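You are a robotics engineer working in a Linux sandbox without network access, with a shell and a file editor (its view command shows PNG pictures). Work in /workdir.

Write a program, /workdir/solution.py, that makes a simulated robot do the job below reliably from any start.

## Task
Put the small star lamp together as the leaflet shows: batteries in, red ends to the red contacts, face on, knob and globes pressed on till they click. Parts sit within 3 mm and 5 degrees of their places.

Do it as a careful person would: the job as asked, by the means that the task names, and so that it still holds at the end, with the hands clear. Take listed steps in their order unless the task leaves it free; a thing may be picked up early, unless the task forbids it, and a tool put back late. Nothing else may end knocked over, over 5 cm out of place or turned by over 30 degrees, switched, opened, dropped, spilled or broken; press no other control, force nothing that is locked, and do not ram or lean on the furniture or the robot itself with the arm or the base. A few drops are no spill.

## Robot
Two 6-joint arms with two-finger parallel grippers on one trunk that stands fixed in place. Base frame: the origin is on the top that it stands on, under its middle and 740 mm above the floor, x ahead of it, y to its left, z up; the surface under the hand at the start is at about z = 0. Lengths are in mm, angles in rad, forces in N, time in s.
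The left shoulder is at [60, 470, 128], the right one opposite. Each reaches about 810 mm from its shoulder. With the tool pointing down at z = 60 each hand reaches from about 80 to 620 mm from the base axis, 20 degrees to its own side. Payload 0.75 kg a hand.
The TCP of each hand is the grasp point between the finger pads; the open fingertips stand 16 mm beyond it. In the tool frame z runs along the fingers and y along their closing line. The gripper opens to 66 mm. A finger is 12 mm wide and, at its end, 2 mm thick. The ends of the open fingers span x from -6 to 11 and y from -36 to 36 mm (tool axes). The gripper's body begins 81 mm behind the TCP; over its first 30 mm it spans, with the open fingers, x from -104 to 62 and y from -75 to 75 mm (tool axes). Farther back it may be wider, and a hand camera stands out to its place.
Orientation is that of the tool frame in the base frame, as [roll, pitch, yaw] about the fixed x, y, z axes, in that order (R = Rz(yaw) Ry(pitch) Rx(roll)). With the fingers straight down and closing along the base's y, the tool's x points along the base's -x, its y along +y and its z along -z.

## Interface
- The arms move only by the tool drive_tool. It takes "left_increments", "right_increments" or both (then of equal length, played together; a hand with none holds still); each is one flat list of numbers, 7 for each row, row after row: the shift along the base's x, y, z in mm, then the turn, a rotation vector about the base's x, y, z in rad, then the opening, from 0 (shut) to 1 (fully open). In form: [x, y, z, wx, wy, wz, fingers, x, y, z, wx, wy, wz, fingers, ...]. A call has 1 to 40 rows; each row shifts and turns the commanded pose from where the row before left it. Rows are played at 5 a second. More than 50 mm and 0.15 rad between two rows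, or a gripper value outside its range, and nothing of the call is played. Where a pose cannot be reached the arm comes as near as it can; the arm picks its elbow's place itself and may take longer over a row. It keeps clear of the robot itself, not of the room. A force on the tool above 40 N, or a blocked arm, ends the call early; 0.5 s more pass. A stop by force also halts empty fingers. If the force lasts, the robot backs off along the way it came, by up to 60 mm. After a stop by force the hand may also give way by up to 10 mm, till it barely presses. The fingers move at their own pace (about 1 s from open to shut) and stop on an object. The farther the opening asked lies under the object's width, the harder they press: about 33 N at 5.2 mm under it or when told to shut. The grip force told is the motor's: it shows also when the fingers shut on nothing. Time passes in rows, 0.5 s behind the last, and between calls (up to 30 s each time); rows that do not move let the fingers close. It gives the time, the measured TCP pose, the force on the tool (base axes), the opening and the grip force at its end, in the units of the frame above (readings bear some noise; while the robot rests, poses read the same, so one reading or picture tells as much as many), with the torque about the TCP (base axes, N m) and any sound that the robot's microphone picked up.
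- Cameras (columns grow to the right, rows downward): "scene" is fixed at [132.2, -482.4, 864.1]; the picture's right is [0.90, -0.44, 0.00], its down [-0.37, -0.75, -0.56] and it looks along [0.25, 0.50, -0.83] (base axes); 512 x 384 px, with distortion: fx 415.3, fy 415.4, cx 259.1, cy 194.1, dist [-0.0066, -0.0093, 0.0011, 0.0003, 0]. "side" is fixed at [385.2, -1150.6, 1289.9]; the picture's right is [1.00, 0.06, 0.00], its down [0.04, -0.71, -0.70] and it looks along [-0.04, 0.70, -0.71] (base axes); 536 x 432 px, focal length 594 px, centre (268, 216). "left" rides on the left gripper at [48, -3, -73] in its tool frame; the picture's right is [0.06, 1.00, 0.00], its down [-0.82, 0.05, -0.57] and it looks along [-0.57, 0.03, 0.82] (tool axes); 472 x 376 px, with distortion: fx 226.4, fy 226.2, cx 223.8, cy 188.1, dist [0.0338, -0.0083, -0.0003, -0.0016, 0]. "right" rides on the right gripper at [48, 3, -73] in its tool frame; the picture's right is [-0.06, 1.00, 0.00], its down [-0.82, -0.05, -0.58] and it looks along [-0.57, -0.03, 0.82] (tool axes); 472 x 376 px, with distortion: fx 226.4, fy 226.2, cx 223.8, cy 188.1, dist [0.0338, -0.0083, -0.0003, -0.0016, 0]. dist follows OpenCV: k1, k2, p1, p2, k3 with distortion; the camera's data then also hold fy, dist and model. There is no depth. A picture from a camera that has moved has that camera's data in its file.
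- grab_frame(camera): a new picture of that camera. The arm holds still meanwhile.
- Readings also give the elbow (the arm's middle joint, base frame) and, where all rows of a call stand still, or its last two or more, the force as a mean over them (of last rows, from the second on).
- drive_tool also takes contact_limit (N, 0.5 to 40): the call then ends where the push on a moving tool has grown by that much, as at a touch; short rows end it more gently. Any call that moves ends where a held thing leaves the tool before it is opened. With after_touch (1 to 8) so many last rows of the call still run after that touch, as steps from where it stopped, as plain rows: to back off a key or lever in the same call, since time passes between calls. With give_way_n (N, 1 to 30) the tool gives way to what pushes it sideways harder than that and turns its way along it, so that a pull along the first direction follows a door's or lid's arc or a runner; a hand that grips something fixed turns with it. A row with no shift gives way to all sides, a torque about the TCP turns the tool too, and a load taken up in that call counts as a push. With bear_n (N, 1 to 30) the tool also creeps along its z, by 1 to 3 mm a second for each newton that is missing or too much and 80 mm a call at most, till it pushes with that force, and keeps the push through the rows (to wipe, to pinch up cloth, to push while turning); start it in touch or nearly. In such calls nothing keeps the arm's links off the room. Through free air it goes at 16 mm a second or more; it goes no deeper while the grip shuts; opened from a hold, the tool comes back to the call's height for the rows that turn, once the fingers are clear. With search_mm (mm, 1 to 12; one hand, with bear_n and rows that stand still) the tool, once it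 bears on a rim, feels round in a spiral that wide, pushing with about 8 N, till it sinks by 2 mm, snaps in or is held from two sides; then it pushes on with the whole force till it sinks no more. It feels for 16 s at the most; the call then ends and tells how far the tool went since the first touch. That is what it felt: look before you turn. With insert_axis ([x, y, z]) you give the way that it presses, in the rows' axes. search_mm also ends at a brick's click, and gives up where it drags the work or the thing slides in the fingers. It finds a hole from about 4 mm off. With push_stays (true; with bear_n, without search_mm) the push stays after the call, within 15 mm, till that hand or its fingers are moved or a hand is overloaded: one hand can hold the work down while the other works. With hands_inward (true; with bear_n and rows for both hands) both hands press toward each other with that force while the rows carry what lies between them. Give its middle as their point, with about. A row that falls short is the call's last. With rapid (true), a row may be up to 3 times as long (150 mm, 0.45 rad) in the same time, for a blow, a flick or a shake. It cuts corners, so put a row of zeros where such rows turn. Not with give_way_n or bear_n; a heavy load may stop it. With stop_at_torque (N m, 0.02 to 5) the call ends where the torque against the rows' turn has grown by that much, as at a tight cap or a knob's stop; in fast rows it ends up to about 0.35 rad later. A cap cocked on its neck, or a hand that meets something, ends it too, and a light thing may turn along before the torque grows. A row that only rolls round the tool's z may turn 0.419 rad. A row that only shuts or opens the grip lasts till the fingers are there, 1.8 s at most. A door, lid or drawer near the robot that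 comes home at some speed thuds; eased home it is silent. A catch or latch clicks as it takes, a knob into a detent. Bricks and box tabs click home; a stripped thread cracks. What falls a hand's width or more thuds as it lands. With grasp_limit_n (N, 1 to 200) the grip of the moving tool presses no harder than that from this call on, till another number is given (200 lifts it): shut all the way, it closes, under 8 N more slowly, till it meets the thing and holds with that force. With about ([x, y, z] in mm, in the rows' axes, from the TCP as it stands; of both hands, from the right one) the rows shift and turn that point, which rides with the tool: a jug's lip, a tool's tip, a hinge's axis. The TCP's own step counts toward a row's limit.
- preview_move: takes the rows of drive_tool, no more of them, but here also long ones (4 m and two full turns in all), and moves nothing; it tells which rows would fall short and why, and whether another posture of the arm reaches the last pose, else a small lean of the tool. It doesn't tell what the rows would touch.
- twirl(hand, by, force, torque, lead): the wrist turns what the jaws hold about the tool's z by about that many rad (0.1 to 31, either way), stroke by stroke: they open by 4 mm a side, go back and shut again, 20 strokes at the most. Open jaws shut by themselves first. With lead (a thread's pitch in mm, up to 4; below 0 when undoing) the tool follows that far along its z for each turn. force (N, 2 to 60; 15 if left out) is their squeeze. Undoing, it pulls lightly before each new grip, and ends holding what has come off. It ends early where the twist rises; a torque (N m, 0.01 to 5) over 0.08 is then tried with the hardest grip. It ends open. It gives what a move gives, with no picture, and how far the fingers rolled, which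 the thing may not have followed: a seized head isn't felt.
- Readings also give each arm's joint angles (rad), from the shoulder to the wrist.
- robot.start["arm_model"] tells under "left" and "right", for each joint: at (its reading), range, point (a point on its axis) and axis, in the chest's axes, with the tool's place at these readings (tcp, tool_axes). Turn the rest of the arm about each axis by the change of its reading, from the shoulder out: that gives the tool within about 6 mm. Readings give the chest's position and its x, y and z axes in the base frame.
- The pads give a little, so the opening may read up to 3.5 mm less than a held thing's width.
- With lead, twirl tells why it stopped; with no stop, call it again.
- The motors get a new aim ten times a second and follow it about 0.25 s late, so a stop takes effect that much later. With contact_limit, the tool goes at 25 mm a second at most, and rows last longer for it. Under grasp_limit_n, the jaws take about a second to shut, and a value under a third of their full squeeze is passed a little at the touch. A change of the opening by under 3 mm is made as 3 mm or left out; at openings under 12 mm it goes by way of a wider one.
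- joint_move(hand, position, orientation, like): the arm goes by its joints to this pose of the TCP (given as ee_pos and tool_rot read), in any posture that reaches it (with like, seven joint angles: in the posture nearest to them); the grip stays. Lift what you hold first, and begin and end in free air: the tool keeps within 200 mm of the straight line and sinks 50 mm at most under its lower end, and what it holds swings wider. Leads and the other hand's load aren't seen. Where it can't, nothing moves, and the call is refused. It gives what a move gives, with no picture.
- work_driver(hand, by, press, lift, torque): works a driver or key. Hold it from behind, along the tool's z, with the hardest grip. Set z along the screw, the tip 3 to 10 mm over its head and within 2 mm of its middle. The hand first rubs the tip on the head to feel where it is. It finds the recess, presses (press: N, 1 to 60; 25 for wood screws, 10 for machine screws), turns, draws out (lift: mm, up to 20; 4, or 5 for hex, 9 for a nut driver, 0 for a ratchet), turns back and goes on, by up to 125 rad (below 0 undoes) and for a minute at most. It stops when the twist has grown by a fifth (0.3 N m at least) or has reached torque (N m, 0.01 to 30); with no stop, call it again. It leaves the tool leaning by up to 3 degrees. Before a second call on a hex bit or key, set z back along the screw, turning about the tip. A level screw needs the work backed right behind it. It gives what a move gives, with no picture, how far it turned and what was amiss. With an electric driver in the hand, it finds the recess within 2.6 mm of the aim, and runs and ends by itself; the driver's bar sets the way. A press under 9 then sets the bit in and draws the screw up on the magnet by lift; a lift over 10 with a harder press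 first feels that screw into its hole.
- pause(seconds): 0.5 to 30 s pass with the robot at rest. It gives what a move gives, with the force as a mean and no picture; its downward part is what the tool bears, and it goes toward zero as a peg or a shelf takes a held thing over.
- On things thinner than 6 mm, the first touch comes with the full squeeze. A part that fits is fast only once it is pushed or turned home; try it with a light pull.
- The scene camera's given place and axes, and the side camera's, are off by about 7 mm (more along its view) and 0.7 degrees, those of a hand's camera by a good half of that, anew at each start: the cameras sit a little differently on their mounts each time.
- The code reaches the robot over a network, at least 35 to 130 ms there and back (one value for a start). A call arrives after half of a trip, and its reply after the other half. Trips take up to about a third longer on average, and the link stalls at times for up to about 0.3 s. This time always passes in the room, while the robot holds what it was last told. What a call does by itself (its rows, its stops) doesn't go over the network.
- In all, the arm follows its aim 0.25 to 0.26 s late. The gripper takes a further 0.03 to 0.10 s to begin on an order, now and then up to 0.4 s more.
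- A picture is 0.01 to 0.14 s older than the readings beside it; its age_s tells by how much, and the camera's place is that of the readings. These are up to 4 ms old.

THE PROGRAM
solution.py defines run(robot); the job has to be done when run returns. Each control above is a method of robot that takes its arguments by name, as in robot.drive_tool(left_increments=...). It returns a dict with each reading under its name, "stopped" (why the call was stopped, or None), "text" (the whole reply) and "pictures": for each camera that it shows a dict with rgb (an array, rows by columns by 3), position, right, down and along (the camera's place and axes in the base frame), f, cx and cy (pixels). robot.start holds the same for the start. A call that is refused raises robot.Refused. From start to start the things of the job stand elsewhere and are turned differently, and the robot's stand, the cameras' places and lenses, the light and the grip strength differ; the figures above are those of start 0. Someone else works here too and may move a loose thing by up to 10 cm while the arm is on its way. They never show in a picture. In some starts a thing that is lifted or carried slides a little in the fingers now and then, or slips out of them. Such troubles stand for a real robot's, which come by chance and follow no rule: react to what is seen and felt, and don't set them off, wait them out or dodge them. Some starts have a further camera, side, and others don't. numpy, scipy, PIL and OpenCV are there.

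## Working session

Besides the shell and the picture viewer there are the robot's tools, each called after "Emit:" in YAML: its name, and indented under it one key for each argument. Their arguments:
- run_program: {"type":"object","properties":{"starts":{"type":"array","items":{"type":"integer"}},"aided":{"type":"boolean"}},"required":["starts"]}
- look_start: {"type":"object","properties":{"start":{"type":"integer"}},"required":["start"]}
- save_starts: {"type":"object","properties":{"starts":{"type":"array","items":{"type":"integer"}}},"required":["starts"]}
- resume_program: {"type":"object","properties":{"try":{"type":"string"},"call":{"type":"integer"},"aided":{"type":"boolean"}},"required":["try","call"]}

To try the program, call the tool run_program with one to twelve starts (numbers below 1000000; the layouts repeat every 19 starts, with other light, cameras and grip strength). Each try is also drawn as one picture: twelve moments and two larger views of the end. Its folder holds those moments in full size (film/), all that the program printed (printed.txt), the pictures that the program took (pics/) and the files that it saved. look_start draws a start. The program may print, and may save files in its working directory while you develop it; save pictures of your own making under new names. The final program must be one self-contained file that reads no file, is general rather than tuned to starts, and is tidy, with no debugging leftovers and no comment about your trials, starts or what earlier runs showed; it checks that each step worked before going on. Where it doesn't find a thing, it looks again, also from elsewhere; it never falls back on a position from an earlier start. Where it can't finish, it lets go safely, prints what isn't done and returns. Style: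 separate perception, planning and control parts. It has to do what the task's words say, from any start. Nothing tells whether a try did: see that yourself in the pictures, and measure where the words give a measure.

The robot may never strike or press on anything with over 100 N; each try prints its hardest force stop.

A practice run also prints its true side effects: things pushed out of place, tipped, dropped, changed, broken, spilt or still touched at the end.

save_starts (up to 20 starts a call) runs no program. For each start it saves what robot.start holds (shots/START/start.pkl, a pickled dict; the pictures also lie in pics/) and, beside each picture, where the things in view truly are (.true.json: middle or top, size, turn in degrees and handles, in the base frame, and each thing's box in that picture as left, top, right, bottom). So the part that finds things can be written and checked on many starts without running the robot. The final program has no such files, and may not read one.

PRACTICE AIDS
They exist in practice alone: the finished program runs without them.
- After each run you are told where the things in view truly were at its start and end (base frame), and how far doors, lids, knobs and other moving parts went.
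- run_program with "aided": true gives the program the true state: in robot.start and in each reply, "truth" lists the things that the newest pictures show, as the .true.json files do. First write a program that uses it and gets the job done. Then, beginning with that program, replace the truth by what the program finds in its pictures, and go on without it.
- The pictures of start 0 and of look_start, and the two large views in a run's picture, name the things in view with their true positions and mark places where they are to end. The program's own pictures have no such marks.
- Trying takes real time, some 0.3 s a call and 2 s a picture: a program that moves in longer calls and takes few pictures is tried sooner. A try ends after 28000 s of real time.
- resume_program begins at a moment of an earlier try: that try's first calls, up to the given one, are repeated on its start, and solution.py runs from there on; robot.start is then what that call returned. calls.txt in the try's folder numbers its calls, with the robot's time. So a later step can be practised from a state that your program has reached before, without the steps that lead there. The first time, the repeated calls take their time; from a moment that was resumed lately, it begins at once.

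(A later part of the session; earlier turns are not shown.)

Emit:
run_program:
  starts: [219,220,221,222,227,228,229]

```text
start 219: the program ran to its end; ended at 1181 s after 739 calls; force stops 0; side effects: none; picture: runs/039_start219/film.png
truly, at the start (base frame, mm): star face plate middle [291.0, 266.0, 10.0], turned -1.0 degrees; battery middle [218.0, -302.0, 7.0], turned 77.0 degrees; battery middle [465.0, -175.0, 7.0], turned -102.0 degrees; lamp globe middle [96.0, -180.0, 13.0], turned -135.0 degrees; lamp globe middle [62.0, -236.0, 13.0], turned -116.0 degrees; lamp globe middle [249.0, -208.0, 13.0], turned 93.0 degrees; lamp globe middle [344.0, -222.0, 13.0], turned 62.0 degrees; lamp globe middle [176.0, -184.0, 13.0], turned -85.0 degrees; lamp globe middle [494.0, -334.0, 13.0], turned 137.0 degrees; dimmer knob middle [554.0, -219.0, 7.0], turned 107.0 degrees; star lamp case middle [315.0, -30.0, 29.0], turned -90.0 degrees; cinnamon tin middle [308.0, -385.0, 43.0], turned -124.0 degrees; poppy seeds tin middle [388.0, -385.0, 43.0], turned -107.0 degrees; cloves tin middle [228.0, -385.0, 43.0], turned -56.0 degrees; mace tin middle [308.0, -465.0, 43.0], turned -90.0 degrees; thyme tin middle [388.0, -465.0, 43.0], turned -73.0 degrees
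truly, at the end (base frame, mm): star face plate middle [313.0, -37.0, 40.0], turned -92.0 degrees; battery middle [280.0, -36.0, 17.0], turned -92.0 degrees; battery middle [322.0, -37.0, 17.0], turned -92.0 degrees; lamp globe middle [240.0, 10.0, 68.0], turned 99.0 degrees; lamp globe middle [238.0, -80.0, 68.0], turned -18.0 degrees; lamp globe middle [301.0, -36.0, 68.0], turned 104.0 degrees; lamp globe middle [323.0, -109.0, 68.0], turned -20.0 degrees; lamp globe middle [377.0, -38.0, 68.0], turned 70.0 degrees; lamp globe middle [326.0, 35.0, 68.0], turned -33.0 degrees; dimmer knob middle [258.0, -35.0, 45.0], turned -151.0 degrees; mace tin middle [308.0, -465.0, 43.0], turned -90.0 degrees; cinnamon tin middle [308.0, -385.0, 43.0], turned -124.0 degrees; thyme tin middle [388.0, -465.0, 43.0], turned -73.0 degrees; poppy seeds tin middle [388.0, -385.0, 43.0], turned -107.0 degrees; salt mill head middle [323.0, 455.0, 20.0], turned 90.0 degrees; pepper mill barrel middle [358.0, 540.0, 46.0], turned 90.0 degrees
no battery was found that can be taken
the lamp is together

start 220: the program ran to its end; ended at 962 s after 630 calls; force stops 0; side effects: none; picture: runs/039_start220/film.png
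truly, at the start (base frame, mm): star face plate middle [341.0, 259.0, 10.0], turned 84.0 degrees; battery middle [99.0, -253.0, 7.0], turned 83.0 degrees; battery middle [332.0, -320.0, 7.0], turned -1.0 degrees; lamp globe middle [257.0, -307.0, 13.0], turned -92.0 degrees; lamp globe middle [287.0, -195.0, 13.0], turned 16.0 degrees; lamp globe middle [413.0, -182.0, 13.0], turned -89.0 degrees; lamp globe middle [537.0, -284.0, 13.0], turned -44.0 degrees; lamp globe middle [468.0, -183.0, 13.0], turned 62.0 degrees; lamp globe middle [318.0, -260.0, 13.0], turned -139.0 degrees; dimmer knob middle [144.0, -192.0, 7.0], turned -75.0 degrees; star lamp case middle [315.0, -30.0, 29.0], turned -90.0 degrees; poppy seeds tin middle [388.0, -385.0, 43.0], turned -107.0 degrees; cinnamon tin middle [308.0, -385.0, 43.0], turned -124.0 degrees; thyme tin middle [388.0, -465.0, 43.0], turned -73.0 degrees; mace tin middle [308.0, -465.0, 43.0], turned -90.0 degrees; cloves tin middle [228.0, -385.0, 43.0], turned -56.0 degrees
truly, at the end (base frame, mm): star face plate middle [316.0, -33.0, 40.0], turned -90.0 degrees; battery middle [323.0, -33.0, 17.0], turned -89.0 degrees; battery middle [281.0, -33.0, 17.0], turned -90.0 degrees; lamp globe middle [378.0, -33.0, 68.0], turned -75.0 degrees; lamp globe middle [326.0, -105.0, 68.0], turned 91.0 degrees; lamp globe middle [241.0, 11.0, 68.0], turned 112.0 degrees; lamp globe middle [241.0, -78.0, 68.0], turned -30.0 degrees; lamp globe middle [326.0, 39.0, 68.0], turned -47.0 degrees; lamp globe middle [302.0, -33.0, 68.0], turned 91.0 degrees; dimmer knob middle [259.0, -33.0, 45.0], turned -88.0 degrees; mace tin middle [308.0, -465.0, 43.0], turned -90.0 degrees; cinnamon tin middle [308.0, -385.0, 43.0],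 turned -124.0 degrees; thyme tin middle [388.0, -465.0, 43.0], turned -73.0 degrees; poppy seeds tin middle [388.0, -385.0, 43.0], turned -107.0 degrees; salt mill head middle [323.0, 455.0, 20.0], turned 90.0 degrees; pepper mill barrel middle [358.0, 540.0, 46.0], turned 90.0 degrees
the lamp is together

start 221: the program ran to its end; ended at 940 s after 612 calls; force stops 0; side effects: none; picture: runs/039_start221/film.png
truly, at the start (base frame, mm): star face plate middle [234.0, 239.0, 10.0], turned -71.0 degrees; battery middle [562.0, -269.0, 7.0], turned 148.0 degrees; battery middle [113.0, -230.0, 7.0], turned 127.0 degrees; lamp globe middle [85.0, -337.0, 13.0], turned -180.0 degrees; lamp globe middle [184.0, -271.0, 13.0], turned 44.0 degrees; lamp globe middle [317.0, -320.0, 13.0], turned -173.0 degrees; lamp globe middle [247.0, -277.0, 13.0], turned 115.0 degrees; lamp globe middle [200.0, -192.0, 13.0], turned -95.0 degrees; lamp globe middle [461.0, -336.0, 13.0], turned -55.0 degrees; dimmer knob middle [346.0, -216.0, 7.0], turned 106.0 degrees; thyme tin middle [388.0, -465.0, 43.0], turned -73.0 degrees; pepper mill barrel middle [358.0, 540.0, 46.0], turned 90.0 degrees; mace tin middle [308.0, -465.0, 43.0], turned -90.0 degrees; poppy seeds tin middle [388.0, -385.0, 43.0], turned -107.0 degrees; cinnamon tin middle [308.0, -385.0, 43.0], turned -124.0 degrees; salt mill head middle [323.0, 455.0, 20.0], turned 90.0 degrees
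truly, at the end (base frame, mm): star face plate middle [315.0, -36.0, 40.0], turned -89.0 degrees; battery middle [322.0, -35.0, 17.0], turned -88.0 degrees; battery middle [280.0, -36.0, 17.0], turned -89.0 degrees; lamp globe middle [301.0, -36.0, 68.0], turned 105.0 degrees; lamp globe middle [241.0, -81.0, 68.0], turned -102.0 degrees; lamp globe middle [377.0, -35.0, 68.0], turned 62.0 degrees; lamp globe middle [326.0, -108.0, 68.0], turned -135.0 degrees; lamp globe middle [239.0, 8.0, 68.0], turned 76.0 degrees; lamp globe middle [324.0, 37.0, 68.0], turned -44.0 degrees; dimmer knob middle [258.0, -36.0, 45.0], turned 137.0 degrees; cinnamon tin middle [308.0, -385.0, 43.0], turned -124.0 degrees; mace tin middle [308.0, -465.0, 43.0], turned -90.0 degrees; poppy seeds tin middle [388.0, -385.0, 43.0], turned -107.0 degrees; thyme tin middle [388.0, -465.0, 43.0], turned -73.0 degrees; salt mill head middle [323.0, 455.0, 20.0], turned 90.0 degrees; pepper mill barrel middle [358.0, 540.0, 46.0], turned 90.0 degrees
the lamp is together

start 222: the program ran to its end; ended at 961 s after 625 calls; force stops 0; side effects: none; picture: runs/039_start222/film.png
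truly, at the start (base frame, mm): star face plate middle [211.0, 254.0, 10.0], turned 176.0 degrees; battery middle [603.0, -248.0, 7.0], turned -162.0 degrees; battery middle [528.0, -247.0, 7.0], turned 33.0 degrees; lamp globe middle [190.0, -199.0, 13.0], turned 16.0 degrees; lamp globe middle [42.0, -209.0, 13.0], turned 26.0 degrees; lamp globe middle [322.0, -215.0, 13.0], turned 160.0 degrees; lamp globe middle [248.0, -221.0, 13.0], turned 72.0 degrees; lamp globe middle [299.0, -298.0, 13.0], turned 107.0 degrees; lamp globe middle [127.0, -264.0, 13.0], turned 10.0 degrees; dimmer knob middle [141.0, -220.0, 7.0], turned -171.0 degrees; star lamp case middle [315.0, -30.0, 29.0], turned -90.0 degrees; poppy seeds tin middle [388.0, -385.0, 43.0], turned -107.0 degrees; cinnamon tin middle [308.0, -385.0, 43.0], turned -124.0 degrees; thyme tin middle [388.0, -465.0, 43.0], turned -73.0 degrees; mace tin middle [308.0, -465.0, 43.0], turned -90.0 degrees; cloves tin middle [228.0, -385.0, 43.0], turned -56.0 degrees
truly, at the end (base frame, mm): star face plate middle [315.0, -31.0, 40.0], turned -90.0 degrees; lamp globe middle [379.0, -31.0, 68.0], turned 59.0 degrees; lamp globe middle [241.0, -77.0, 68.0], turned 105.0 degrees; lamp globe middle [326.0, -104.0, 68.0], turned 106.0 degrees; lamp globe middle [303.0, -32.0, 68.0], turned 105.0 degrees; lamp globe middle [241.0, 13.0, 68.0], turned 121.0 degrees; lamp globe middle [326.0, 41.0, 68.0], turned -44.0 degrees; dimmer knob middle [260.0, -32.0, 45.0], turned 175.0 degrees; mace tin middle [308.0, -465.0, 43.0], turned -90.0 degrees; cinnamon tin middle [308.0, -385.0, 43.0], turned -124.0 degrees; thyme tin middle [388.0, -465.0, 43.0], turned -73.0 degrees; poppy seeds tin middle [388.0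, -385.0, 43.0], turned -107.0 degrees; salt mill head middle [323.0, 455.0, 20.0], turned 90.0 degrees; pepper mill barrel middle [358.0, 540.0, 46.0], turned 90.0 degrees; paprika tin middle [228.0, -465.0, 43.0], turned -107.0 degrees; cloves tin middle [228.0, -385.0, 43.0], turned -56.0 degrees
the lamp is together

start 227: the program ran to its end; ended at 931 s after 585 calls; force stops 0; side effects: none; picture: runs/039_start227/film.png
truly, at the start (base frame, mm): star face plate middle [324.0, 253.0, 10.0], turned -56.0 degrees; battery middle [503.0, -264.0, 7.0], turned 101.0 degrees; battery middle [536.0, -254.0, 7.0], turned 50.0 degrees; lamp globe middle [117.0, -168.0, 13.0], turned 12.0 degrees; lamp globe middle [114.0, -296.0, 13.0], turned 119.0 degrees; lamp globe middle [433.0, -190.0, 13.0], turned -167.0 degrees; lamp globe middle [305.0, -206.0, 13.0], turned 33.0 degrees; lamp globe middle [238.0, -231.0, 13.0], turned 94.0 degrees; lamp globe middle [314.0, -305.0, 17.0], turned 79.0 degrees; dimmer knob middle [176.0, -194.0, 7.0], turned -102.0 degrees; pepper mill barrel middle [358.0, 540.0, 46.0], turned 90.0 degrees; salt mill head middle [323.0, 455.0, 20.0], turned 90.0 degrees; knurled top nut middle [283.0, 545.0, 9.0], turned 90.0 degrees; mill spindle middle [373.0, 675.0, 79.0], turned -90.0 degrees; drive plate middle [218.0, 475.0, 6.0], turned 90.0 degrees; salt grinding ring middle [218.0, 550.0, 7.0], turned 90.0 degrees
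truly, at the end (base frame, mm): star face plate middle [313.0, -38.0, 40.0], turned -89.0 degrees; battery middle [279.0, -37.0, 17.0], turned -90.0 degrees; battery middle [321.0, -37.0, 17.0], turned -89.0 degrees; lamp globe middle [238.0, 7.0, 68.0], turned 90.0 degrees; lamp globe middle [325.0, -109.0, 68.0], turned 58.0 degrees; lamp globe middle [323.0, 35.0, 68.0], turned -46.0 degrees; lamp globe middle [376.0, -36.0, 68.0], turned 78.0 degrees; lamp globe middle [240.0, -82.0, 68.0], turned 46.0 degrees; lamp globe middle [300.0, -37.0, 68.0], turned 50.0 degrees; dimmer knob middle [257.0, -38.0, 45.0], turned -102.0 degrees; mace tin middle [308.0, -465.0, 43.0], turned -90.0 degrees; cinnamon tin middle [308.0, -385.0, 43.0], turned -124.0 degrees; thyme tin middle [388.0, -465.0, 43.0], turned -73.0 degrees; poppy seeds tin middle [388.0, -385.0, 43.0], turned -107.0 degrees; salt mill head middle [323.0, 455.0, 20.0], turned 90.0 degrees; paprika tin middle [228.0, -465.0, 43.0], turned -107.0 degrees
the lamp is together

start 228: the program ran to its end; ended at 1870 s after 1064 calls; force stops 0; side effects: none; picture: runs/039_start228/film.png
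truly, at the start (base frame, mm): star face plate middle [348.0, 253.0, 10.0], turned -54.0 degrees; battery middle [199.0, -268.0, 7.0], turned -57.0 degrees; battery middle [467.0, -183.0, 7.0], turned -55.0 degrees; lamp globe middle [282.0, -191.0, 13.0], turned 32.0 degrees; lamp globe middle [340.0, -265.0, 13.0], turned 9.0 degrees; lamp globe middle [119.0, -220.0, 13.0], turned -68.0 degrees; lamp globe middle [566.0, -246.0, 13.0], turned 72.0 degrees; lamp globe middle [255.0, -293.0, 13.0], turned 26.0 degrees; lamp globe middle [364.0, -188.0, 13.0], turned -162.0 degrees; dimmer knob middle [515.0, -256.0, 7.0], turned -99.0 degrees; star lamp case middle [315.0, -30.0, 29.0], turned -90.0 degrees; cinnamon tin middle [308.0, -385.0, 43.0], turned -124.0 degrees; poppy seeds tin middle [388.0, -385.0, 43.0], turned -107.0 degrees; cloves tin middle [228.0, -385.0, 43.0], turned -56.0 degrees; battery card middle [426.0, -255.0, 6.0], turned -90.0 degrees; mace tin middle [308.0, -465.0, 43.0], turned -90.0 degrees
truly, at the end (base frame, mm): star face plate middle [313.0, -35.0, 40.0], turned -90.0 degrees; battery middle [280.0, -35.0, 17.0], turned -91.0 degrees; lamp globe middle [301.0, -35.0, 68.0], turned 108.0 degrees; lamp globe middle [324.0, -107.0, 68.0], turned -116.0 degrees; lamp globe middle [239.0, -79.0, 68.0], turned 46.0 degrees; lamp globe middle [239.0, 10.0, 68.0], turned -104.0 degrees; lamp globe middle [377.0, -34.0, 68.0], turned 77.0 degrees; lamp globe middle [324.0, 38.0, 68.0], turned -14.0 degrees; dimmer knob middle [258.0, -35.0, 45.0], turned 67.0 degrees; mace tin middle [308.0, -465.0, 43.0], turned -90.0 degrees; cinnamon tin middle [308.0, -385.0, 43.0], turned -124.0 degrees; thyme tin middle [388.0, -465.0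, 43.0], turned -73.0 degrees; poppy seeds tin middle [388.0, -385.0, 43.0], turned -107.0 degrees; paprika tin middle [228.0, -465.0, 43.0], turned -107.0 degrees; salt mill head middle [323.0, 455.0, 20.0], turned 90.0 degrees; pepper mill barrel middle [358.0, 540.0, 46.0], turned 90.0 degrees
no globe was found that can be taken
a globe doesn't lie as it did
no globe was found that can be taken
no globe was found that can be taken
a globe doesn't lie as it did
the lamp is together

start 229: the program ran to its end; ended at 1207 s after 728 calls; force stops 0; side effects: none; picture: runs/039_start229/film.png
truly, at the start (base frame, mm): star face plate middle [318.0, 358.0, 10.0], turned 164.0 degrees; battery middle [576.0, -203.0, 7.0], turned -178.0 degrees; battery middle [359.0, -174.0, 7.0], turned -121.0 degrees; lamp globe middle [202.0, -109.0, 13.0], turned 17.0 degrees; lamp globe middle [301.0, -175.0, 13.0], turned -85.0 degrees; lamp globe middle [142.0, -120.0, 13.0], turned -149.0 degrees; lamp globe middle [132.0, -274.0, 13.0], turned -8.0 degrees; lamp globe middle [104.0, -216.0, 13.0], turned 167.0 degrees; lamp globe middle [566.0, -152.0, 13.0], turned -173.0 degrees; dimmer knob middle [326.0, -97.0, 7.0], turned 127.0 degrees; star lamp case middle [315.0, 70.0, 29.0], turned -90.0 degrees; cinnamon tin middle [308.0, -285.0, 43.0], turned -124.0 degrees; cloves tin middle [228.0, -285.0, 43.0], turned -56.0 degrees; poppy seeds tin middle [388.0, -285.0, 43.0], turned -107.0 degrees; mace tin middle [308.0, -365.0, 43.0], turned -90.0 degrees; leaflet middle [628.0, 129.0, 133.0], turned -90.0 degrees
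truly, at the end (base frame, mm): star face plate middle [317.0, 66.0, 40.0], turned -90.0 degrees; battery middle [325.0, 67.0, 17.0], turned -90.0 degrees; battery middle [283.0, 67.0, 17.0], turned -89.0 degrees; lamp globe middle [304.0, 67.0, 68.0], turned -16.0 degrees; lamp globe middle [242.0, 22.0, 68.0], turned -59.0 degrees; lamp globe middle [242.0, 111.0, 68.0], turned -134.0 degrees; lamp globe middle [327.0, 139.0, 68.0], turned -133.0 degrees; lamp globe middle [327.0, -6.0, 68.0], turned 91.0 degrees; lamp globe middle [380.0, 67.0, 68.0], turned 1.0 degrees; dimmer knob middle [261.0, 67.0, 45.0], turned 144.0 degrees; mace tin middle [308.0, -365.0, 43.0], turned -90.0 degrees; thyme tin middle [388.0, -365.0, 43.0], turned -73.0 degrees; paprika tin middle [228.0, -365.0, 43.0], turned -107.0 degrees; short divider middle [395.0, -514.0, 27.0], turned -90.0 degrees; cinnamon tin middle [308.0, -285.0, 43.0], turned -124.0 degrees; salt mill head middle [323.0, 555.0, 20.0], turned 90.0 degrees
a battery doesn't lie as it did
the lamp is together
```

```bash
cd /workdir && cmp solution.py final_038.py && echo same && cat x6.py && python3 x6.py 038_start264 039_start222 039_start228 && ls runs | tail -20
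```

```text
same
import sys,glob,json,cv2,numpy as np,os
ims=[]
for run in sys.argv[1:]:
    best=None
    for f in sorted(glob.glob(f'runs/{run}/pics/*_*.png'),key=lambda f:int(os.path.basename(f).split('_')[0])):
        a=cv2.imread(f).astype(int)
        if a.shape[1]!=472: continue
        blue=(a[...,0]>a[...,2]*1.5+10)&(a[...,0]>a[...,1]*1.25)
        n,lab,st,c=cv2.connectedComponentsWithStats(np.uint8(blue))
        big=[k for k in range(1,n) if 250<st[k,4]<6000]
        dark=(np.abs(a[:170,120:350,0]-a[:170,120:350,2])<14).mean()
        if len(big)>=2 and dark>0.35: best=f
    a=cv2.imread(best); a=cv2.resize(a[0:210,90:370],None,fx=1.7,fy=1.7,interpolation=cv2.INTER_CUBIC)
    a=np.uint8(255*(a/255.)**0.7); cv2.putText(a,run[-3:]+' '+os.path.basename(best),(3,14),0,0.5,(0,255,0),1); ims.append(a)
while len(ims)%3: ims.append(ims[0]*0)
cv2.imwrite('v/a.png',np.vstack([np.hstack(ims[i:i+3]) for i in range(0,len(ims),3)]))
036_start211
036_start212
036_start213
037_start207
037_start226
037_start245
038_start214
038_start215
038_start216
038_start217
038_start218
038_start224
038_start264
039_start219
039_start220
039_start221
039_start222
039_start227
039_start228
039_start229
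```

View /workdir/v/a.png

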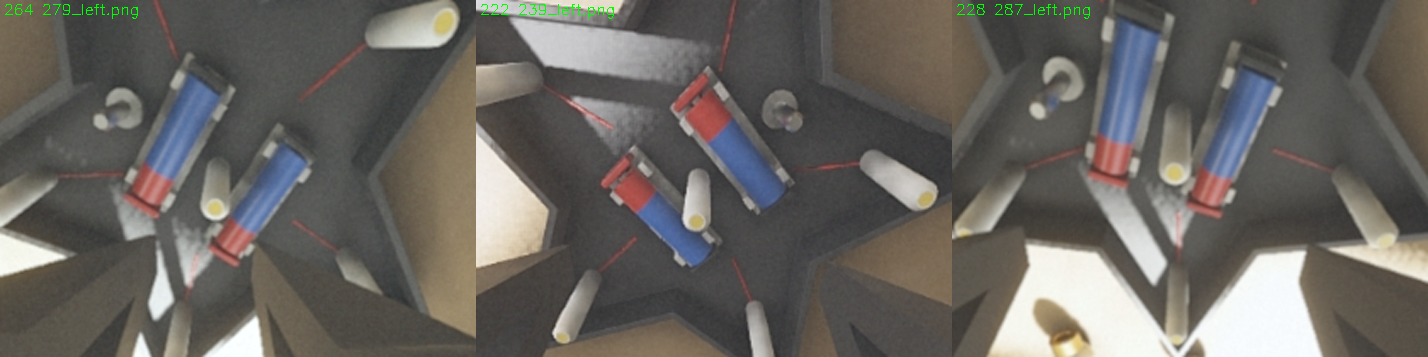

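```bash
cd /workdir && cat runs/039_start228/printed.txt; ls runs/039_start228; ls runs/039_start228/pics | wc -l; cat pv.py; wc -l solution.py
```

```text
no globe was found that can be taken
a globe doesn't lie as it did
no globe was found that can be taken
no globe was found that can be taken
a globe doesn't lie as it did
the lamp is together
calls.txt
film
film.png
pics
printed.txt
solution.py
682
import sys,glob,cv2,numpy as np
run=sys.argv[1]; ims=[]
for n in sys.argv[2:]:
    f=glob.glob(f'/workdir/runs/{run}/pics/{int(n):03d}_*.png')[0]; a=cv2.imread(f); cv2.putText(a,n,(3,14),0,0.5,(0,255,0),1); ims.append(a)
while len(ims)%3: ims.append(ims[0]*0)
cv2.imwrite('/workdir/v/a.png',np.vstack([np.hstack(ims[i:i+3]) for i in range(0,len(ims),3)]))
2282 solution.py
```

View /workdir/runs/039_start228/film.png

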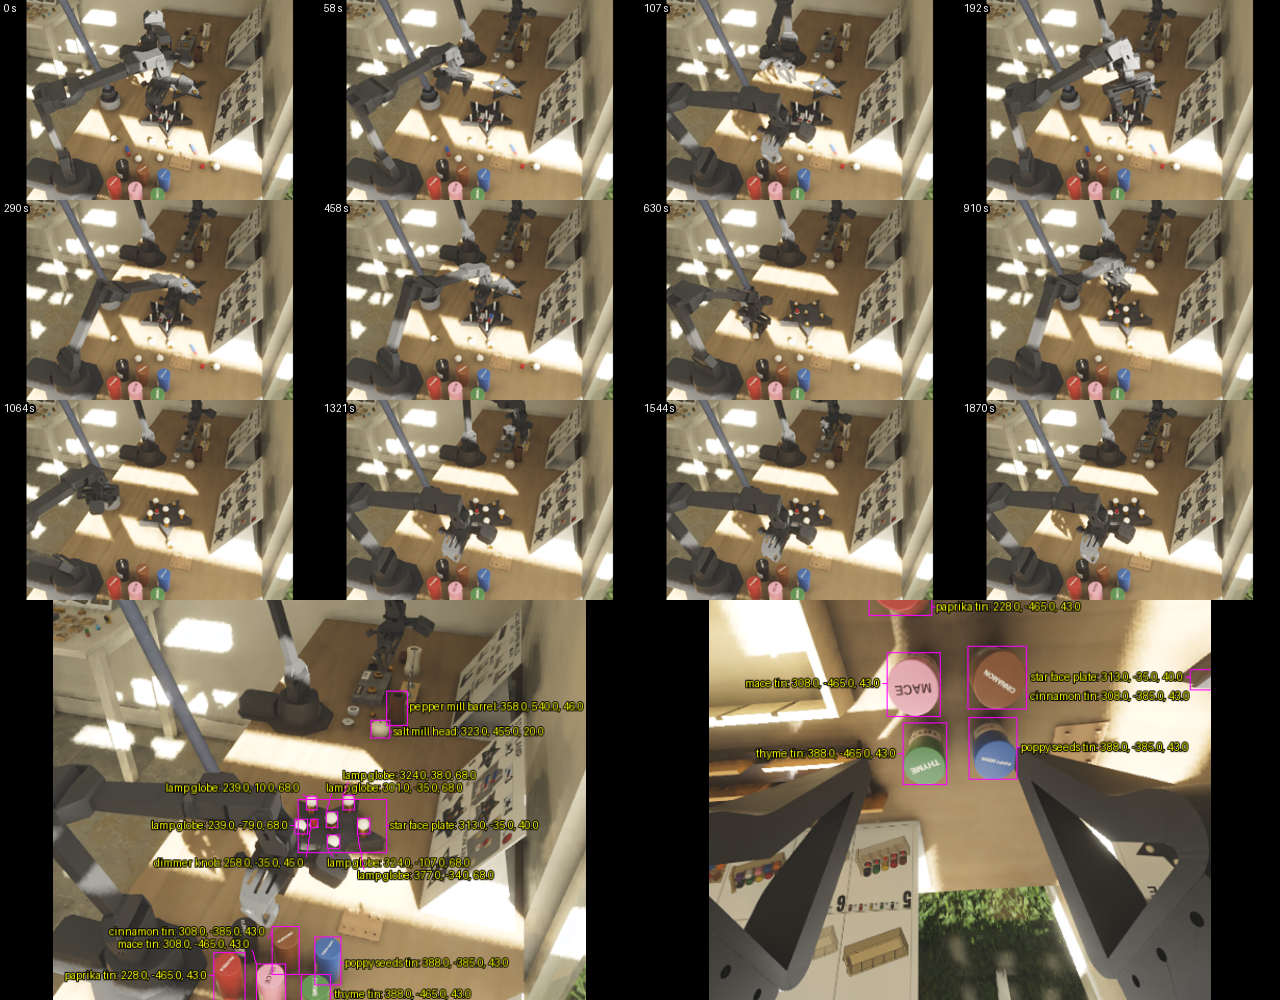

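```bash
cd /workdir && grep -n "grab_frame" runs/039_start228/calls.txt | awk '{print $1,$2,$3,$4,$5}' | tail -130 | tr '\n' ';' | cut -c1-6000; echo; tail -3 runs/039_start228/calls.txt | cut -c1-200; grep -n "no globe\|was found that can be taken\|lie as it did" solution.py
```

```text
727:727 1196.9 s grab_frame ;729:729 1202.4 s grab_frame ;731:731 1204.8 s grab_frame ;734:734 1209.3 s grab_frame ;738:738 1223.7 s grab_frame ;740:740 1226.3 s grab_frame ;747:747 1256.6 s grab_frame ;750:750 1262.0 s grab_frame ;752:752 1265.1 s grab_frame ;754:754 1268.0 s grab_frame ;756:756 1272.2 s grab_frame ;758:758 1275.4 s grab_frame ;760:760 1280.3 s grab_frame ;762:762 1283.2 s grab_frame ;764:764 1288.6 s grab_frame ;766:766 1293.4 s grab_frame ;768:768 1296.3 s grab_frame ;770:770 1299.2 s grab_frame ;772:772 1302.0 s grab_frame ;775:775 1305.9 s grab_frame ;778:778 1313.5 s grab_frame ;781:781 1319.2 s grab_frame ;784:784 1324.1 s grab_frame ;787:787 1334.8 s grab_frame ;789:789 1337.7 s grab_frame ;791:791 1339.9 s grab_frame ;794:794 1344.7 s grab_frame ;796:796 1346.7 s grab_frame ;798:798 1349.2 s grab_frame ;800:800 1352.9 s grab_frame ;802:802 1361.3 s grab_frame ;804:804 1363.4 s grab_frame ;806:806 1366.2 s grab_frame ;808:808 1368.5 s grab_frame ;810:810 1371.3 s grab_frame ;812:812 1375.1 s grab_frame ;814:814 1391.4 s grab_frame ;816:816 1394.2 s grab_frame ;818:818 1397.6 s grab_frame ;820:820 1400.5 s grab_frame ;822:822 1404.9 s grab_frame ;824:824 1407.7 s grab_frame ;826:826 1410.9 s grab_frame ;828:828 1415.7 s grab_frame ;830:830 1418.7 s grab_frame ;832:832 1421.5 s grab_frame ;835:835 1425.5 s grab_frame ;837:837 1429.2 s grab_frame ;839:839 1431.2 s grab_frame ;842:842 1441.9 s grab_frame ;844:844 1444.4 s grab_frame ;846:846 1447.2 s grab_frame ;849:849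 1451.5 s grab_frame ;851:851 1453.5 s grab_frame ;853:853 1456.0 s grab_frame ;855:855 1458.8 s grab_frame ;857:857 1461.9 s grab_frame ;859:859 1464.7 s grab_frame ;861:861 1469.1 s grab_frame ;864:864 1480.0 s grab_frame ;866:866 1496.1 s grab_frame ;868:868 1501.5 s grab_frame ;870:870 1504.6 s grab_frame ;872:872 1508.8 s grab_frame ;874:874 1516.1 s grab_frame ;876:876 1518.0 s grab_frame ;878:878 1522.2 s grab_frame ;880:880 1524.5 s grab_frame ;882:882 1527.3 s grab_frame ;885:885 1532.0 s grab_frame ;887:887 1534.9 s grab_frame ;891:891 1547.6 s grab_frame ;893:893 1553.0 s grab_frame ;895:895 1555.5 s grab_frame ;897:897 1558.0 s grab_frame ;899:899 1560.8 s grab_frame ;901:901 1562.8 s grab_frame ;904:904 1568.0 s grab_frame ;906:906 1573.2 s grab_frame ;908:908 1576.1 s grab_frame ;910:910 1578.9 s grab_frame ;912:912 1583.1 s grab_frame ;915:915 1588.1 s grab_frame ;918:918 1597.9 s grab_frame ;924:924 1626.1 s grab_frame ;926:926 1630.0 s grab_frame ;928:928 1632.8 s grab_frame ;930:930 1637.0 s grab_frame ;932:932 1644.7 s grab_frame ;934:934 1647.5 s grab_frame ;936:936 1654.9 s grab_frame ;938:938 1658.1 s grab_frame ;940:940 1660.9 s grab_frame ;942:942 1663.8 s grab_frame ;945:945 1667.5 s grab_frame ;947:947 1672.1 s grab_frame ;949:949 1676.3 s grab_frame ;951:951 1679.6 s grab_frame ;953:953 1681.8 s grab_frame ;955:955 1685.9 s grab_frame ;957:957 1690.9 s grab_frame ;959:959 1694.1 s grab_frame ;962:962 1702.4 s grab_frame ;964:964 1706.6 s grab_frame ;966:966 1710.8 s grab_frame ;968:968 1713.6 s grab_frame ;970:970 1715.6 s grab_frame ;972:972 1718.4 s grab_frame ;975:975 1723.0 s grab_frame ;977:977 1725.8 s grab_frame ;979:979 1732.0 s grab_frame ;981:981 1736.3 s grab_frame ;983:983 1738.3 s grab_frame ;985:985 1745.9 s grab_frame ;989:989 1765.4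 s grab_frame ;991:991 1767.8 s grab_frame ;993:993 1769.4 s grab_frame ;1000:1000 1778.1 s grab_frame ;1004:1004 1784.6 s grab_frame ;1013:1013 1801.0 s grab_frame ;1015:1015 1803.1 s grab_frame ;1017:1017 1804.7 s grab_frame ;1023:1023 1811.7 s grab_frame ;1027:1027 1819.0 s grab_frame ;1036:1036 1832.3 s grab_frame ;1038:1038 1834.3 s grab_frame ;1040:1040 1836.0 s grab_frame ;1043:1043 1839.0 s grab_frame ;1048:1048 1845.0 s grab_frame ;1050:1050 1846.8 s grab_frame ;

1062 1864.3 s drive_tool
1063 1865.9 s drive_tool
1064 1869.6 s drive_tool
1999:        raise Setback(f"a {part.kind} doesn't lie as it did")
2183:        raise Setback(f"no {kind} was found that can be taken")
```

```bash
cd /workdir && ls runs/039_start228/pics/*.png | sed 's/.*\///' | sort -n | tail -40 | tr '\n' ' '; echo; sed -n 1940,2282p solution.py
```

```text
996_left.png 998_left.png 1000_left.png 1002_left.png 1005_left.png 1007_left.png 1009_left.png 1011_left.png 1013_left.png 1015_left.png 1017_left.png 1019_left.png 1022_right.png 1024_right.png 1026_right.png 1029_right.png 1031_right.png 1033_right.png 1036_right.png 1038_right.png 1040_right.png 1042_right.png 1044_right.png 1046_right.png 1050_right.png 1052_right.png 1054_right.png 1061_right.png 1065_right.png 1074_left.png 1076_left.png 1079_left.png 1085_left.png 1089_left.png 1098_left.png 1100_left.png 1102_left.png 1105_left.png 1110_left.png 1112_left.png 
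                if not self.learn_from(arm, pictures[arm][-1], done):
                    missed.append(pictures[arm][-1])
            for picture in missed:
                self.learn_from(arm, arm.placed(picture), done)
            arm.calibration.add_fingers(pictures[arm])
            arm.calibration.weed(solve_calibrations(done, scene.case))
            if len(arm.calibration.sightings) < 7:
                raise Setback("the views of the case don't agree")
            scene.case = solve_calibrations(done, scene.case)
            arm.mask_margin = 4
        pictures = [arm.placed(picture) for arm in pictures for picture in pictures[arm]]
        scene.seats = lamp_seats(pictures, scene.case)
        return pictures

    def survey(self, centre, radius, pictures=()):
        """Looks over the table round a point, and notes the lamp and the loose parts as they lie now."""
        scene, pictures = self.scene, list(pictures)
        for picture in pictures:
            scene.room.carve(picture)
        scene.rebuild()
        views = self.planner.survey_views(centre, radius, pictures, self.surveys)
        for arm in sorted(views, key=lambda arm: -np.linalg.norm(arm.pose.p - arm.parked.p)):
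            for pose in views[arm]:
                pictures.append(self.look_from(arm, pose))
                scene.room.carve(pictures[-1])
        self.surveys += 1
        if self.surveys > 1 and apart(centre, scene.case.p) < radius:
            self.lamp_lost |= not scene.follow_lamp(best_views(pictures, scene.case.p, 100, 3))
        if self.lamp_lost:
            fit = find_star("lamp" if scene.closed else "case", pictures, centre, radius)
            if fit:
                scene.case, self.lamp_lost = level_pose(*fit.pose.p[:2], fit.pose.yaw), False
        scene.card = find_card(pictures, centre, radius) or scene.card
        scene.note(scene.find_loose(pictures, centre, radius),
                   [part for part in scene.parts if apart(part.pose.p, centre) < radius - 15])
        scene.rebuild()

    def follow_lamp(self, picture):
        if not self.scene.follow_lamp([picture]):
            self.lamp_lost = True
            raise Setback("the lamp isn't where it was")

    def follow_load(self, picture):
        """Notes how the held part has slid in the fingers, if it has."""
        load = self.load
        step = slide_in_hand(picture, load.grip.arm.pose, load.part.kind, load.seen)
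        load.held, load.seen = load.held.nudged(step), load.seen.nudged(step)

    # ---- taking and leaving parts

    def confirm(self, part, picture):
        """The part as the picture shows it, provided that it lies as noted."""
        seen = track(part, picture)
        axis = X if part.kind == "face" else KINDS[part.kind].axis
        if seen and apart(seen.pose.p, part.pose.p) < 7 and (seen.pose.R @ axis) @ (part.pose.R @ axis) > 0.96:
            on_end = (part.pose.R @ axis)[2] > 0.8      # then its turn doesn't show, and stays as noted
            return replace(seen, pose=Pose(seen.pose.p, part.pose.R)) if on_end else seen
        self.scene.forget(part)
        self.clues.append((seen.pose.p, 60) if seen else (part.pose.p, 150))
        raise Setback(f"a {part.kind} doesn't lie as it did")

    def pick(self, part, grip):
        arm, tool = grip.arm, grip.tool
        arm.grip = grip.opening / FULL_OPENING
        seen = self.confirm(part, self.look_from(arm, tool.backed(FAR)))
        for back in (NEAR, 16, 0):
            tool, part.pose = seen.pose @ part.pose.inv() @ tool, seen.pose
            arm.slide(tool.backed(back))
            if back:
                picture = arm.look()
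                seen = measure(part, [picture], (2, 2, 0.15), (8, 4))
                if seen.score < LEAST_SCORE and seen.outline < CLEAR_OUTLINE:
                    seen = self.confirm(part, picture)
        arm.settle(tool, along=0.7)
        if arm.pose.p[2] > tool.p[2] + 4.5:
            arm.ease()
            self.clues.append((part.pose.p, 60))
            raise Setback(f"the fingers can't get down beside a {part.kind}")
        arm.set_fingers(0)
        if abs(arm.width - grip.width) > 3:
            self.scene.forget(part)
            self.clues.append((part.pose.p, 100))
            arm.set_fingers(grip.opening)
            raise Setback(f"the fingers missed a {part.kind}")
        picture = arm.look()
        held = arm.pose.inv() @ tool @ grip.held
        held = held.shifted(-held.p[1] * Y)
        fitted, share = in_hand(picture, arm.pose, part.kind, held, loose=False)
        held = fitted if share > 0.5 else held
        self.load = Load(part, grip, held, in_hand(picture, arm.pose, part.kind, held, loose=True)[0])
        self.scene.forget(part)
        arm.slide(arm.pose.shifted(LIFT * Z), hold=0)

    def aim_for(self, goal):
        """The tool's pose that brings the held part to a goal."""
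        load = self.load
        return tool_for(load.part.kind, load.held, goal, goal.R @ load.grip.held.R.T)

    def let_go(self, opening, back=NEAR):
        arm = self.load.grip.arm
        self.load = None
        arm.set_fingers(opening)
        arm.slide(arm.pose.backed(back))

    def set_down(self, goal):
        part, grip = self.load.part, self.load.grip
        self.follow_load(self.look_from(grip.arm, self.aim_for(goal).shifted(LIFT * Z)))
        tool = self.aim_for(goal)
        grip.arm.slide(tool.shifted(12 * Z))
        grip.arm.slide(tool.shifted(1.5 * Z), stride=5)
        grip.arm.settle(tool.shifted(1.0 * Z), across=3, along=0.7)
        left = grip.arm.pose @ self.load.held
        self.scene.parts.append(Part(part.kind, goal.shifted((left.p - goal.p) * [1, 1, 0])))
        self.let_go(grip.opening)

    # ---- putting parts into their seats

    def line_up(self, own, heights, offset):
        """Brings the held part over its seat, own in the case's frame; returns the tool's pose at home."""
        arm, kind = self.load.grip.arm, self.load.part.kind
        for height in heights:
            arm.slide(self.aim_for(self.scene.case @ own).shifted(height * Z))
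            picture = arm.look()
            self.follow_load(picture)
            part = arm.pose @ self.load.held
            self.follow_lamp(without_load(picture, kind, part))
            if kind == "globe" and height >= ARRIVAL and stray_brass(picture, part) > 0.75:
                raise Setback("a globe has turned in the fingers")
        tool = self.aim_for(self.scene.case @ own).shifted(offset)
        hover = tool.shifted((KINDS[kind].entry + 4.5) * Z)
        arm.slide(hover)
        arm.settle(hover)
        return tool

    def press_on_top(self, arm, seat, axes):
        """Presses a part home with the fingertips; tells whether it went in."""
        opening, top = {"battery": (24, BATTERY_RADIUS), "knob": (8, KNOB_HALF), "globe": (10, 13)}[seat.kind]
        tool = grip_pose(self.scene.case(seat.pose.p + top * Z), axes, 0)
        arm.set_fingers(opening)
        arm.slide(tool.shifted(13 * Z))
        arm.settle(tool.shifted(13 * Z))
        arm.slide(tool.shifted((7 if seat.kind == "battery" else 3) * Z), stride=4)
        seat.presses += 1
        above = arm.press(tool.p[2], 30)
        arm.slide(arm.pose.shifted(NEAR * Z))
        return arm.snapped or (seat.kind == "battery" and above < 1.5)

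    def press_again(self, move):
        arm, seat = move.grip.arm, move.seat
        self.scene.forget(move.part)
        self.clues.append((move.goal.p, 110))
        self.follow_lamp(self.look_from(arm, move.grip.tool.shifted(NEAR * Z)))
        arm.snapped, self.awaited = False, (seat, arm)
        if not self.press_on_top(arm, seat, move.grip.tool.R):
            raise Setback(f"a {seat.kind} didn't click")
        seat.filled, self.awaited = True, None
        self.clues.pop()

    def seat_battery(self, seat, tool):
        """Lays the battery on its holder's clips, lets go, and presses it in from above."""
        arm, rest = self.load.grip.arm, KINDS["battery"].entry
        laid = tool.shifted((rest - 1) * Z)
        arm.slide(laid, stride=3)
        arm.settle(laid, across=1.2, along=1.5, tries=2)
        if arm.pose.p[2] > laid.p[2] + 3 and apart(arm.pose.p, laid.p) > 1.2:      # it has met the holder's end
            return False
        arm.ease()
        self.let_go(60, 30)
        expected = Part("battery", (self.scene.case @ seat.pose).shifted(rest * Z))
        seen = measure(expected, [arm.look()], (2, 2, 1.2), (8, 4))
        lies_right = seen.score > LEAST_SCORE and apart(seen.pose.p, expected.pose.p) < 5
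        if not (arm.snapped or lies_right and self.press_on_top(arm, seat, tool.R)):
            self.clues.append((expected.pose.p, 130))
            raise Setback("a battery didn't go into its holder")
        return True

    def seat_face(self, seat, tool):
        arm = self.load.grip.arm
        for height in (21, 10, -2):
            arm.slide(tool.shifted(height * Z), stride=4)
            if arm.pose.p[2] > tool.p[2] + height + 5:
                break
        if arm.pose.p[2] < tool.p[2] + 12 and arm.pose.p[2] > tool.p[2] + 1.5:
            arm.press(tool.p[2], 15)
        if arm.pose.p[2] > tool.p[2] + 2:
            return False
        seat.filled = True
        self.let_go(self.load.grip.opening, FAR)
        self.follow_lamp(arm.look())
        return True

    def seat_on_post(self, seat, tool):
        """Presses a knob or a globe on with the grip that it is held in."""
        arm = self.load.grip.arm
        arm.slide(tool.shifted(3 * Z), stride=2.5)
        if arm.press(tool.p[2], 15) > 4.5 and not arm.snapped:
            return False
        self.let_go(self.load.grip.opening)
        if not (arm.snapped or self.press_on_top(arm, seat, tool.R)):
            self.scene.parts.append(Part(seat.kind, (self.scene.case @ seat.pose).shifted(Z)))
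            raise Setback(f"a {seat.kind} didn't click")
        return True

    def insert(self, seat, goal):
        arm, own = self.load.grip.arm, self.scene.case.inv() @ goal
        finish = {"battery": self.seat_battery, "face": self.seat_face}.get(seat.kind, self.seat_on_post)
        heights = [ARRIVAL, KINDS[seat.kind].entry + 16]
        self.travel(arm, self.aim_for(goal).shifted(ARRIVAL * Z))
        for attempt, offset in enumerate((0 * X, X, -X, Y, -Y) if seat.failures % 2 else (0 * X, 0 * X)):
            tool = self.line_up(own, heights[attempt > 0:], 2 * offset)
            arm.snapped, seat.presses, self.awaited = False, 0, (seat, arm)
            if finish(seat, tool):
                seat.filled, self.awaited = True, None
                return
        seat.failures += 1
        raise Setback(f"a {seat.kind} wouldn't go on")

    def inspect(self, arm, pose):
        """Looks at the case before the face, once in the hand, hides it."""
        self.follow_lamp(self.look_from(arm, pose.shifted(ARRIVAL * Z)))

    # ---- the whole

    def choose(self, kind):
        """The next move for a part of this kind, after looking for whatever is missing."""
        scene = self.scene
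        if self.lamp_lost:
            self.survey(scene.case.p, 230)
        while self.clues:
            self.survey(*self.clues.pop())
        if self.lamp_lost or self.stumped or not any(part.score > SURE_SCORE for part in scene.loose(kind)):
            self.survey(scene.case.p, self.WORK_RADIUS + 30 * min(self.surveys, 5))
            self.stumped = False
        if self.lamp_lost:
            raise Setback("the lamp wasn't found")
        for part in self.planner.easiest(scene.loose(kind)):
            for _ in range(4):
                move = self.planner.press_move(part) or self.planner.next_move(part)
                if move is None:
                    break
                if self.is_playable(move):
                    return move
        self.stumped = True
        raise Setback(f"no {kind} was found that can be taken")

    def is_playable(self, move):
        """Asks the robot about a move's poses; one that it can't get to from its parking place is shunned."""
        def gets_to(tool):
            route = self.planner.route(arm, tool.backed(NEAR))
            return route is not None and arm.can_follow(route + [arm.joints_for(tool)])

        arm = move.grip.arm
        self.make_room_for(arm)
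        for tool in move.tools:
            if not gets_to(tool):
                self.park(arm)
                if not gets_to(tool):
                    self.planner.shunned.append((tool, TOO_TIGHT))
                    return False
        return True

    def make(self, move):
        if move.press_only:
            return self.press_again(move)
        if move.seat and move.part.kind == "face":
            self.inspect(move.grip.arm, move.tools[1])
            move.goal = self.scene.case @ move.seat.pose
        self.pick(move.part, move.grip)
        return self.insert(move.seat, move.goal) if move.seat else self.set_down(move.goal)

    def advance(self, kind):
        """Makes the next move; the poses of one that fails are less welcome from then on."""
        move = self.choose(kind)
        try:
            self.make(move)
        except Setback:
            self.planner.shunned += [(tool, FAILED) for tool in move.tools]
            raise

    def keep_what_clicked(self):
        (seat, arm), self.awaited = self.awaited or (None, None), None
        if seat and seat.kind != "face" and arm.snapped:
            seat.filled = True
            if self.load:
                self.let_go(self.load.grip.opening)

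    def put_back(self):
        load = self.load
        if load and abs(load.grip.arm.width - load.grip.width) < 4:
            load.grip.arm.slide(load.grip.arm.pose.shifted(30 * Z))
            self.set_down(load.part.pose)
            self.clues.append((load.part.pose.p, 60))

    def draw_back(self):
        load, self.load = self.load, None
        if load:
            self.clues.append((load.grip.arm.pose.p, 190))
            load.grip.arm.set_fingers(load.grip.opening)
        for arm in self.arms:
            if arm.pose.p[2] < 90:
                arm.slide(arm.pose.backed(30))

    def recover(self):
        """After a setback: frees the hands and takes them away from things."""
        for step in (self.keep_what_clicked, self.put_back, self.draw_back):
            try:
                step()
            except Setback as setback:
                print(setback)

    def persist(self, step, is_done, tries):
        """Repeats a step, recovering from setbacks, until its end is reached or the tries are used up."""
        in_a_row = 0
        while tries and in_a_row < 12 and not is_done():
            tries, in_a_row = tries - 1, in_a_row + 1
            try:
                step()
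                in_a_row = 0
            except Setback as setback:
                print(setback)
                self.recover()
        return is_done()

    def get_to_know(self):
        pictures = self.calibrate()
        self.survey(self.scene.case.p, self.WORK_RADIUS, pictures)

    def run(self):
        scene = self.scene
        if self.persist(self.get_to_know, lambda: self.surveys > 0, 4):
            for kind in self.ORDER:
                if not self.persist(lambda: self.advance(kind), lambda: not scene.open_seats(kind),
                                    10 + 7 * len(scene.open_seats(kind))) and kind in ("battery", "face"):
                    break
        for arm in self.arms:
            self.persist(lambda: (arm.set_fingers(FULL_OPENING), self.park(arm)),
                         lambda: arm.grip == 1 and np.linalg.norm(arm.pose.p - arm.parked.p) <= 40, 3)
        missing = [seat.kind for seat in scene.seats if not seat.filled] if scene.seats else self.ORDER
        print("not done: " + ", ".join(missing) if missing else "the lamp is together")


def run(robot):
    Job(robot).run()
```

```bash
cd /workdir && python3 pv.py 039_start228 1033 1036 1040 1044 1046 1050 1052 1054 1061
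```

```text
(no output)
```

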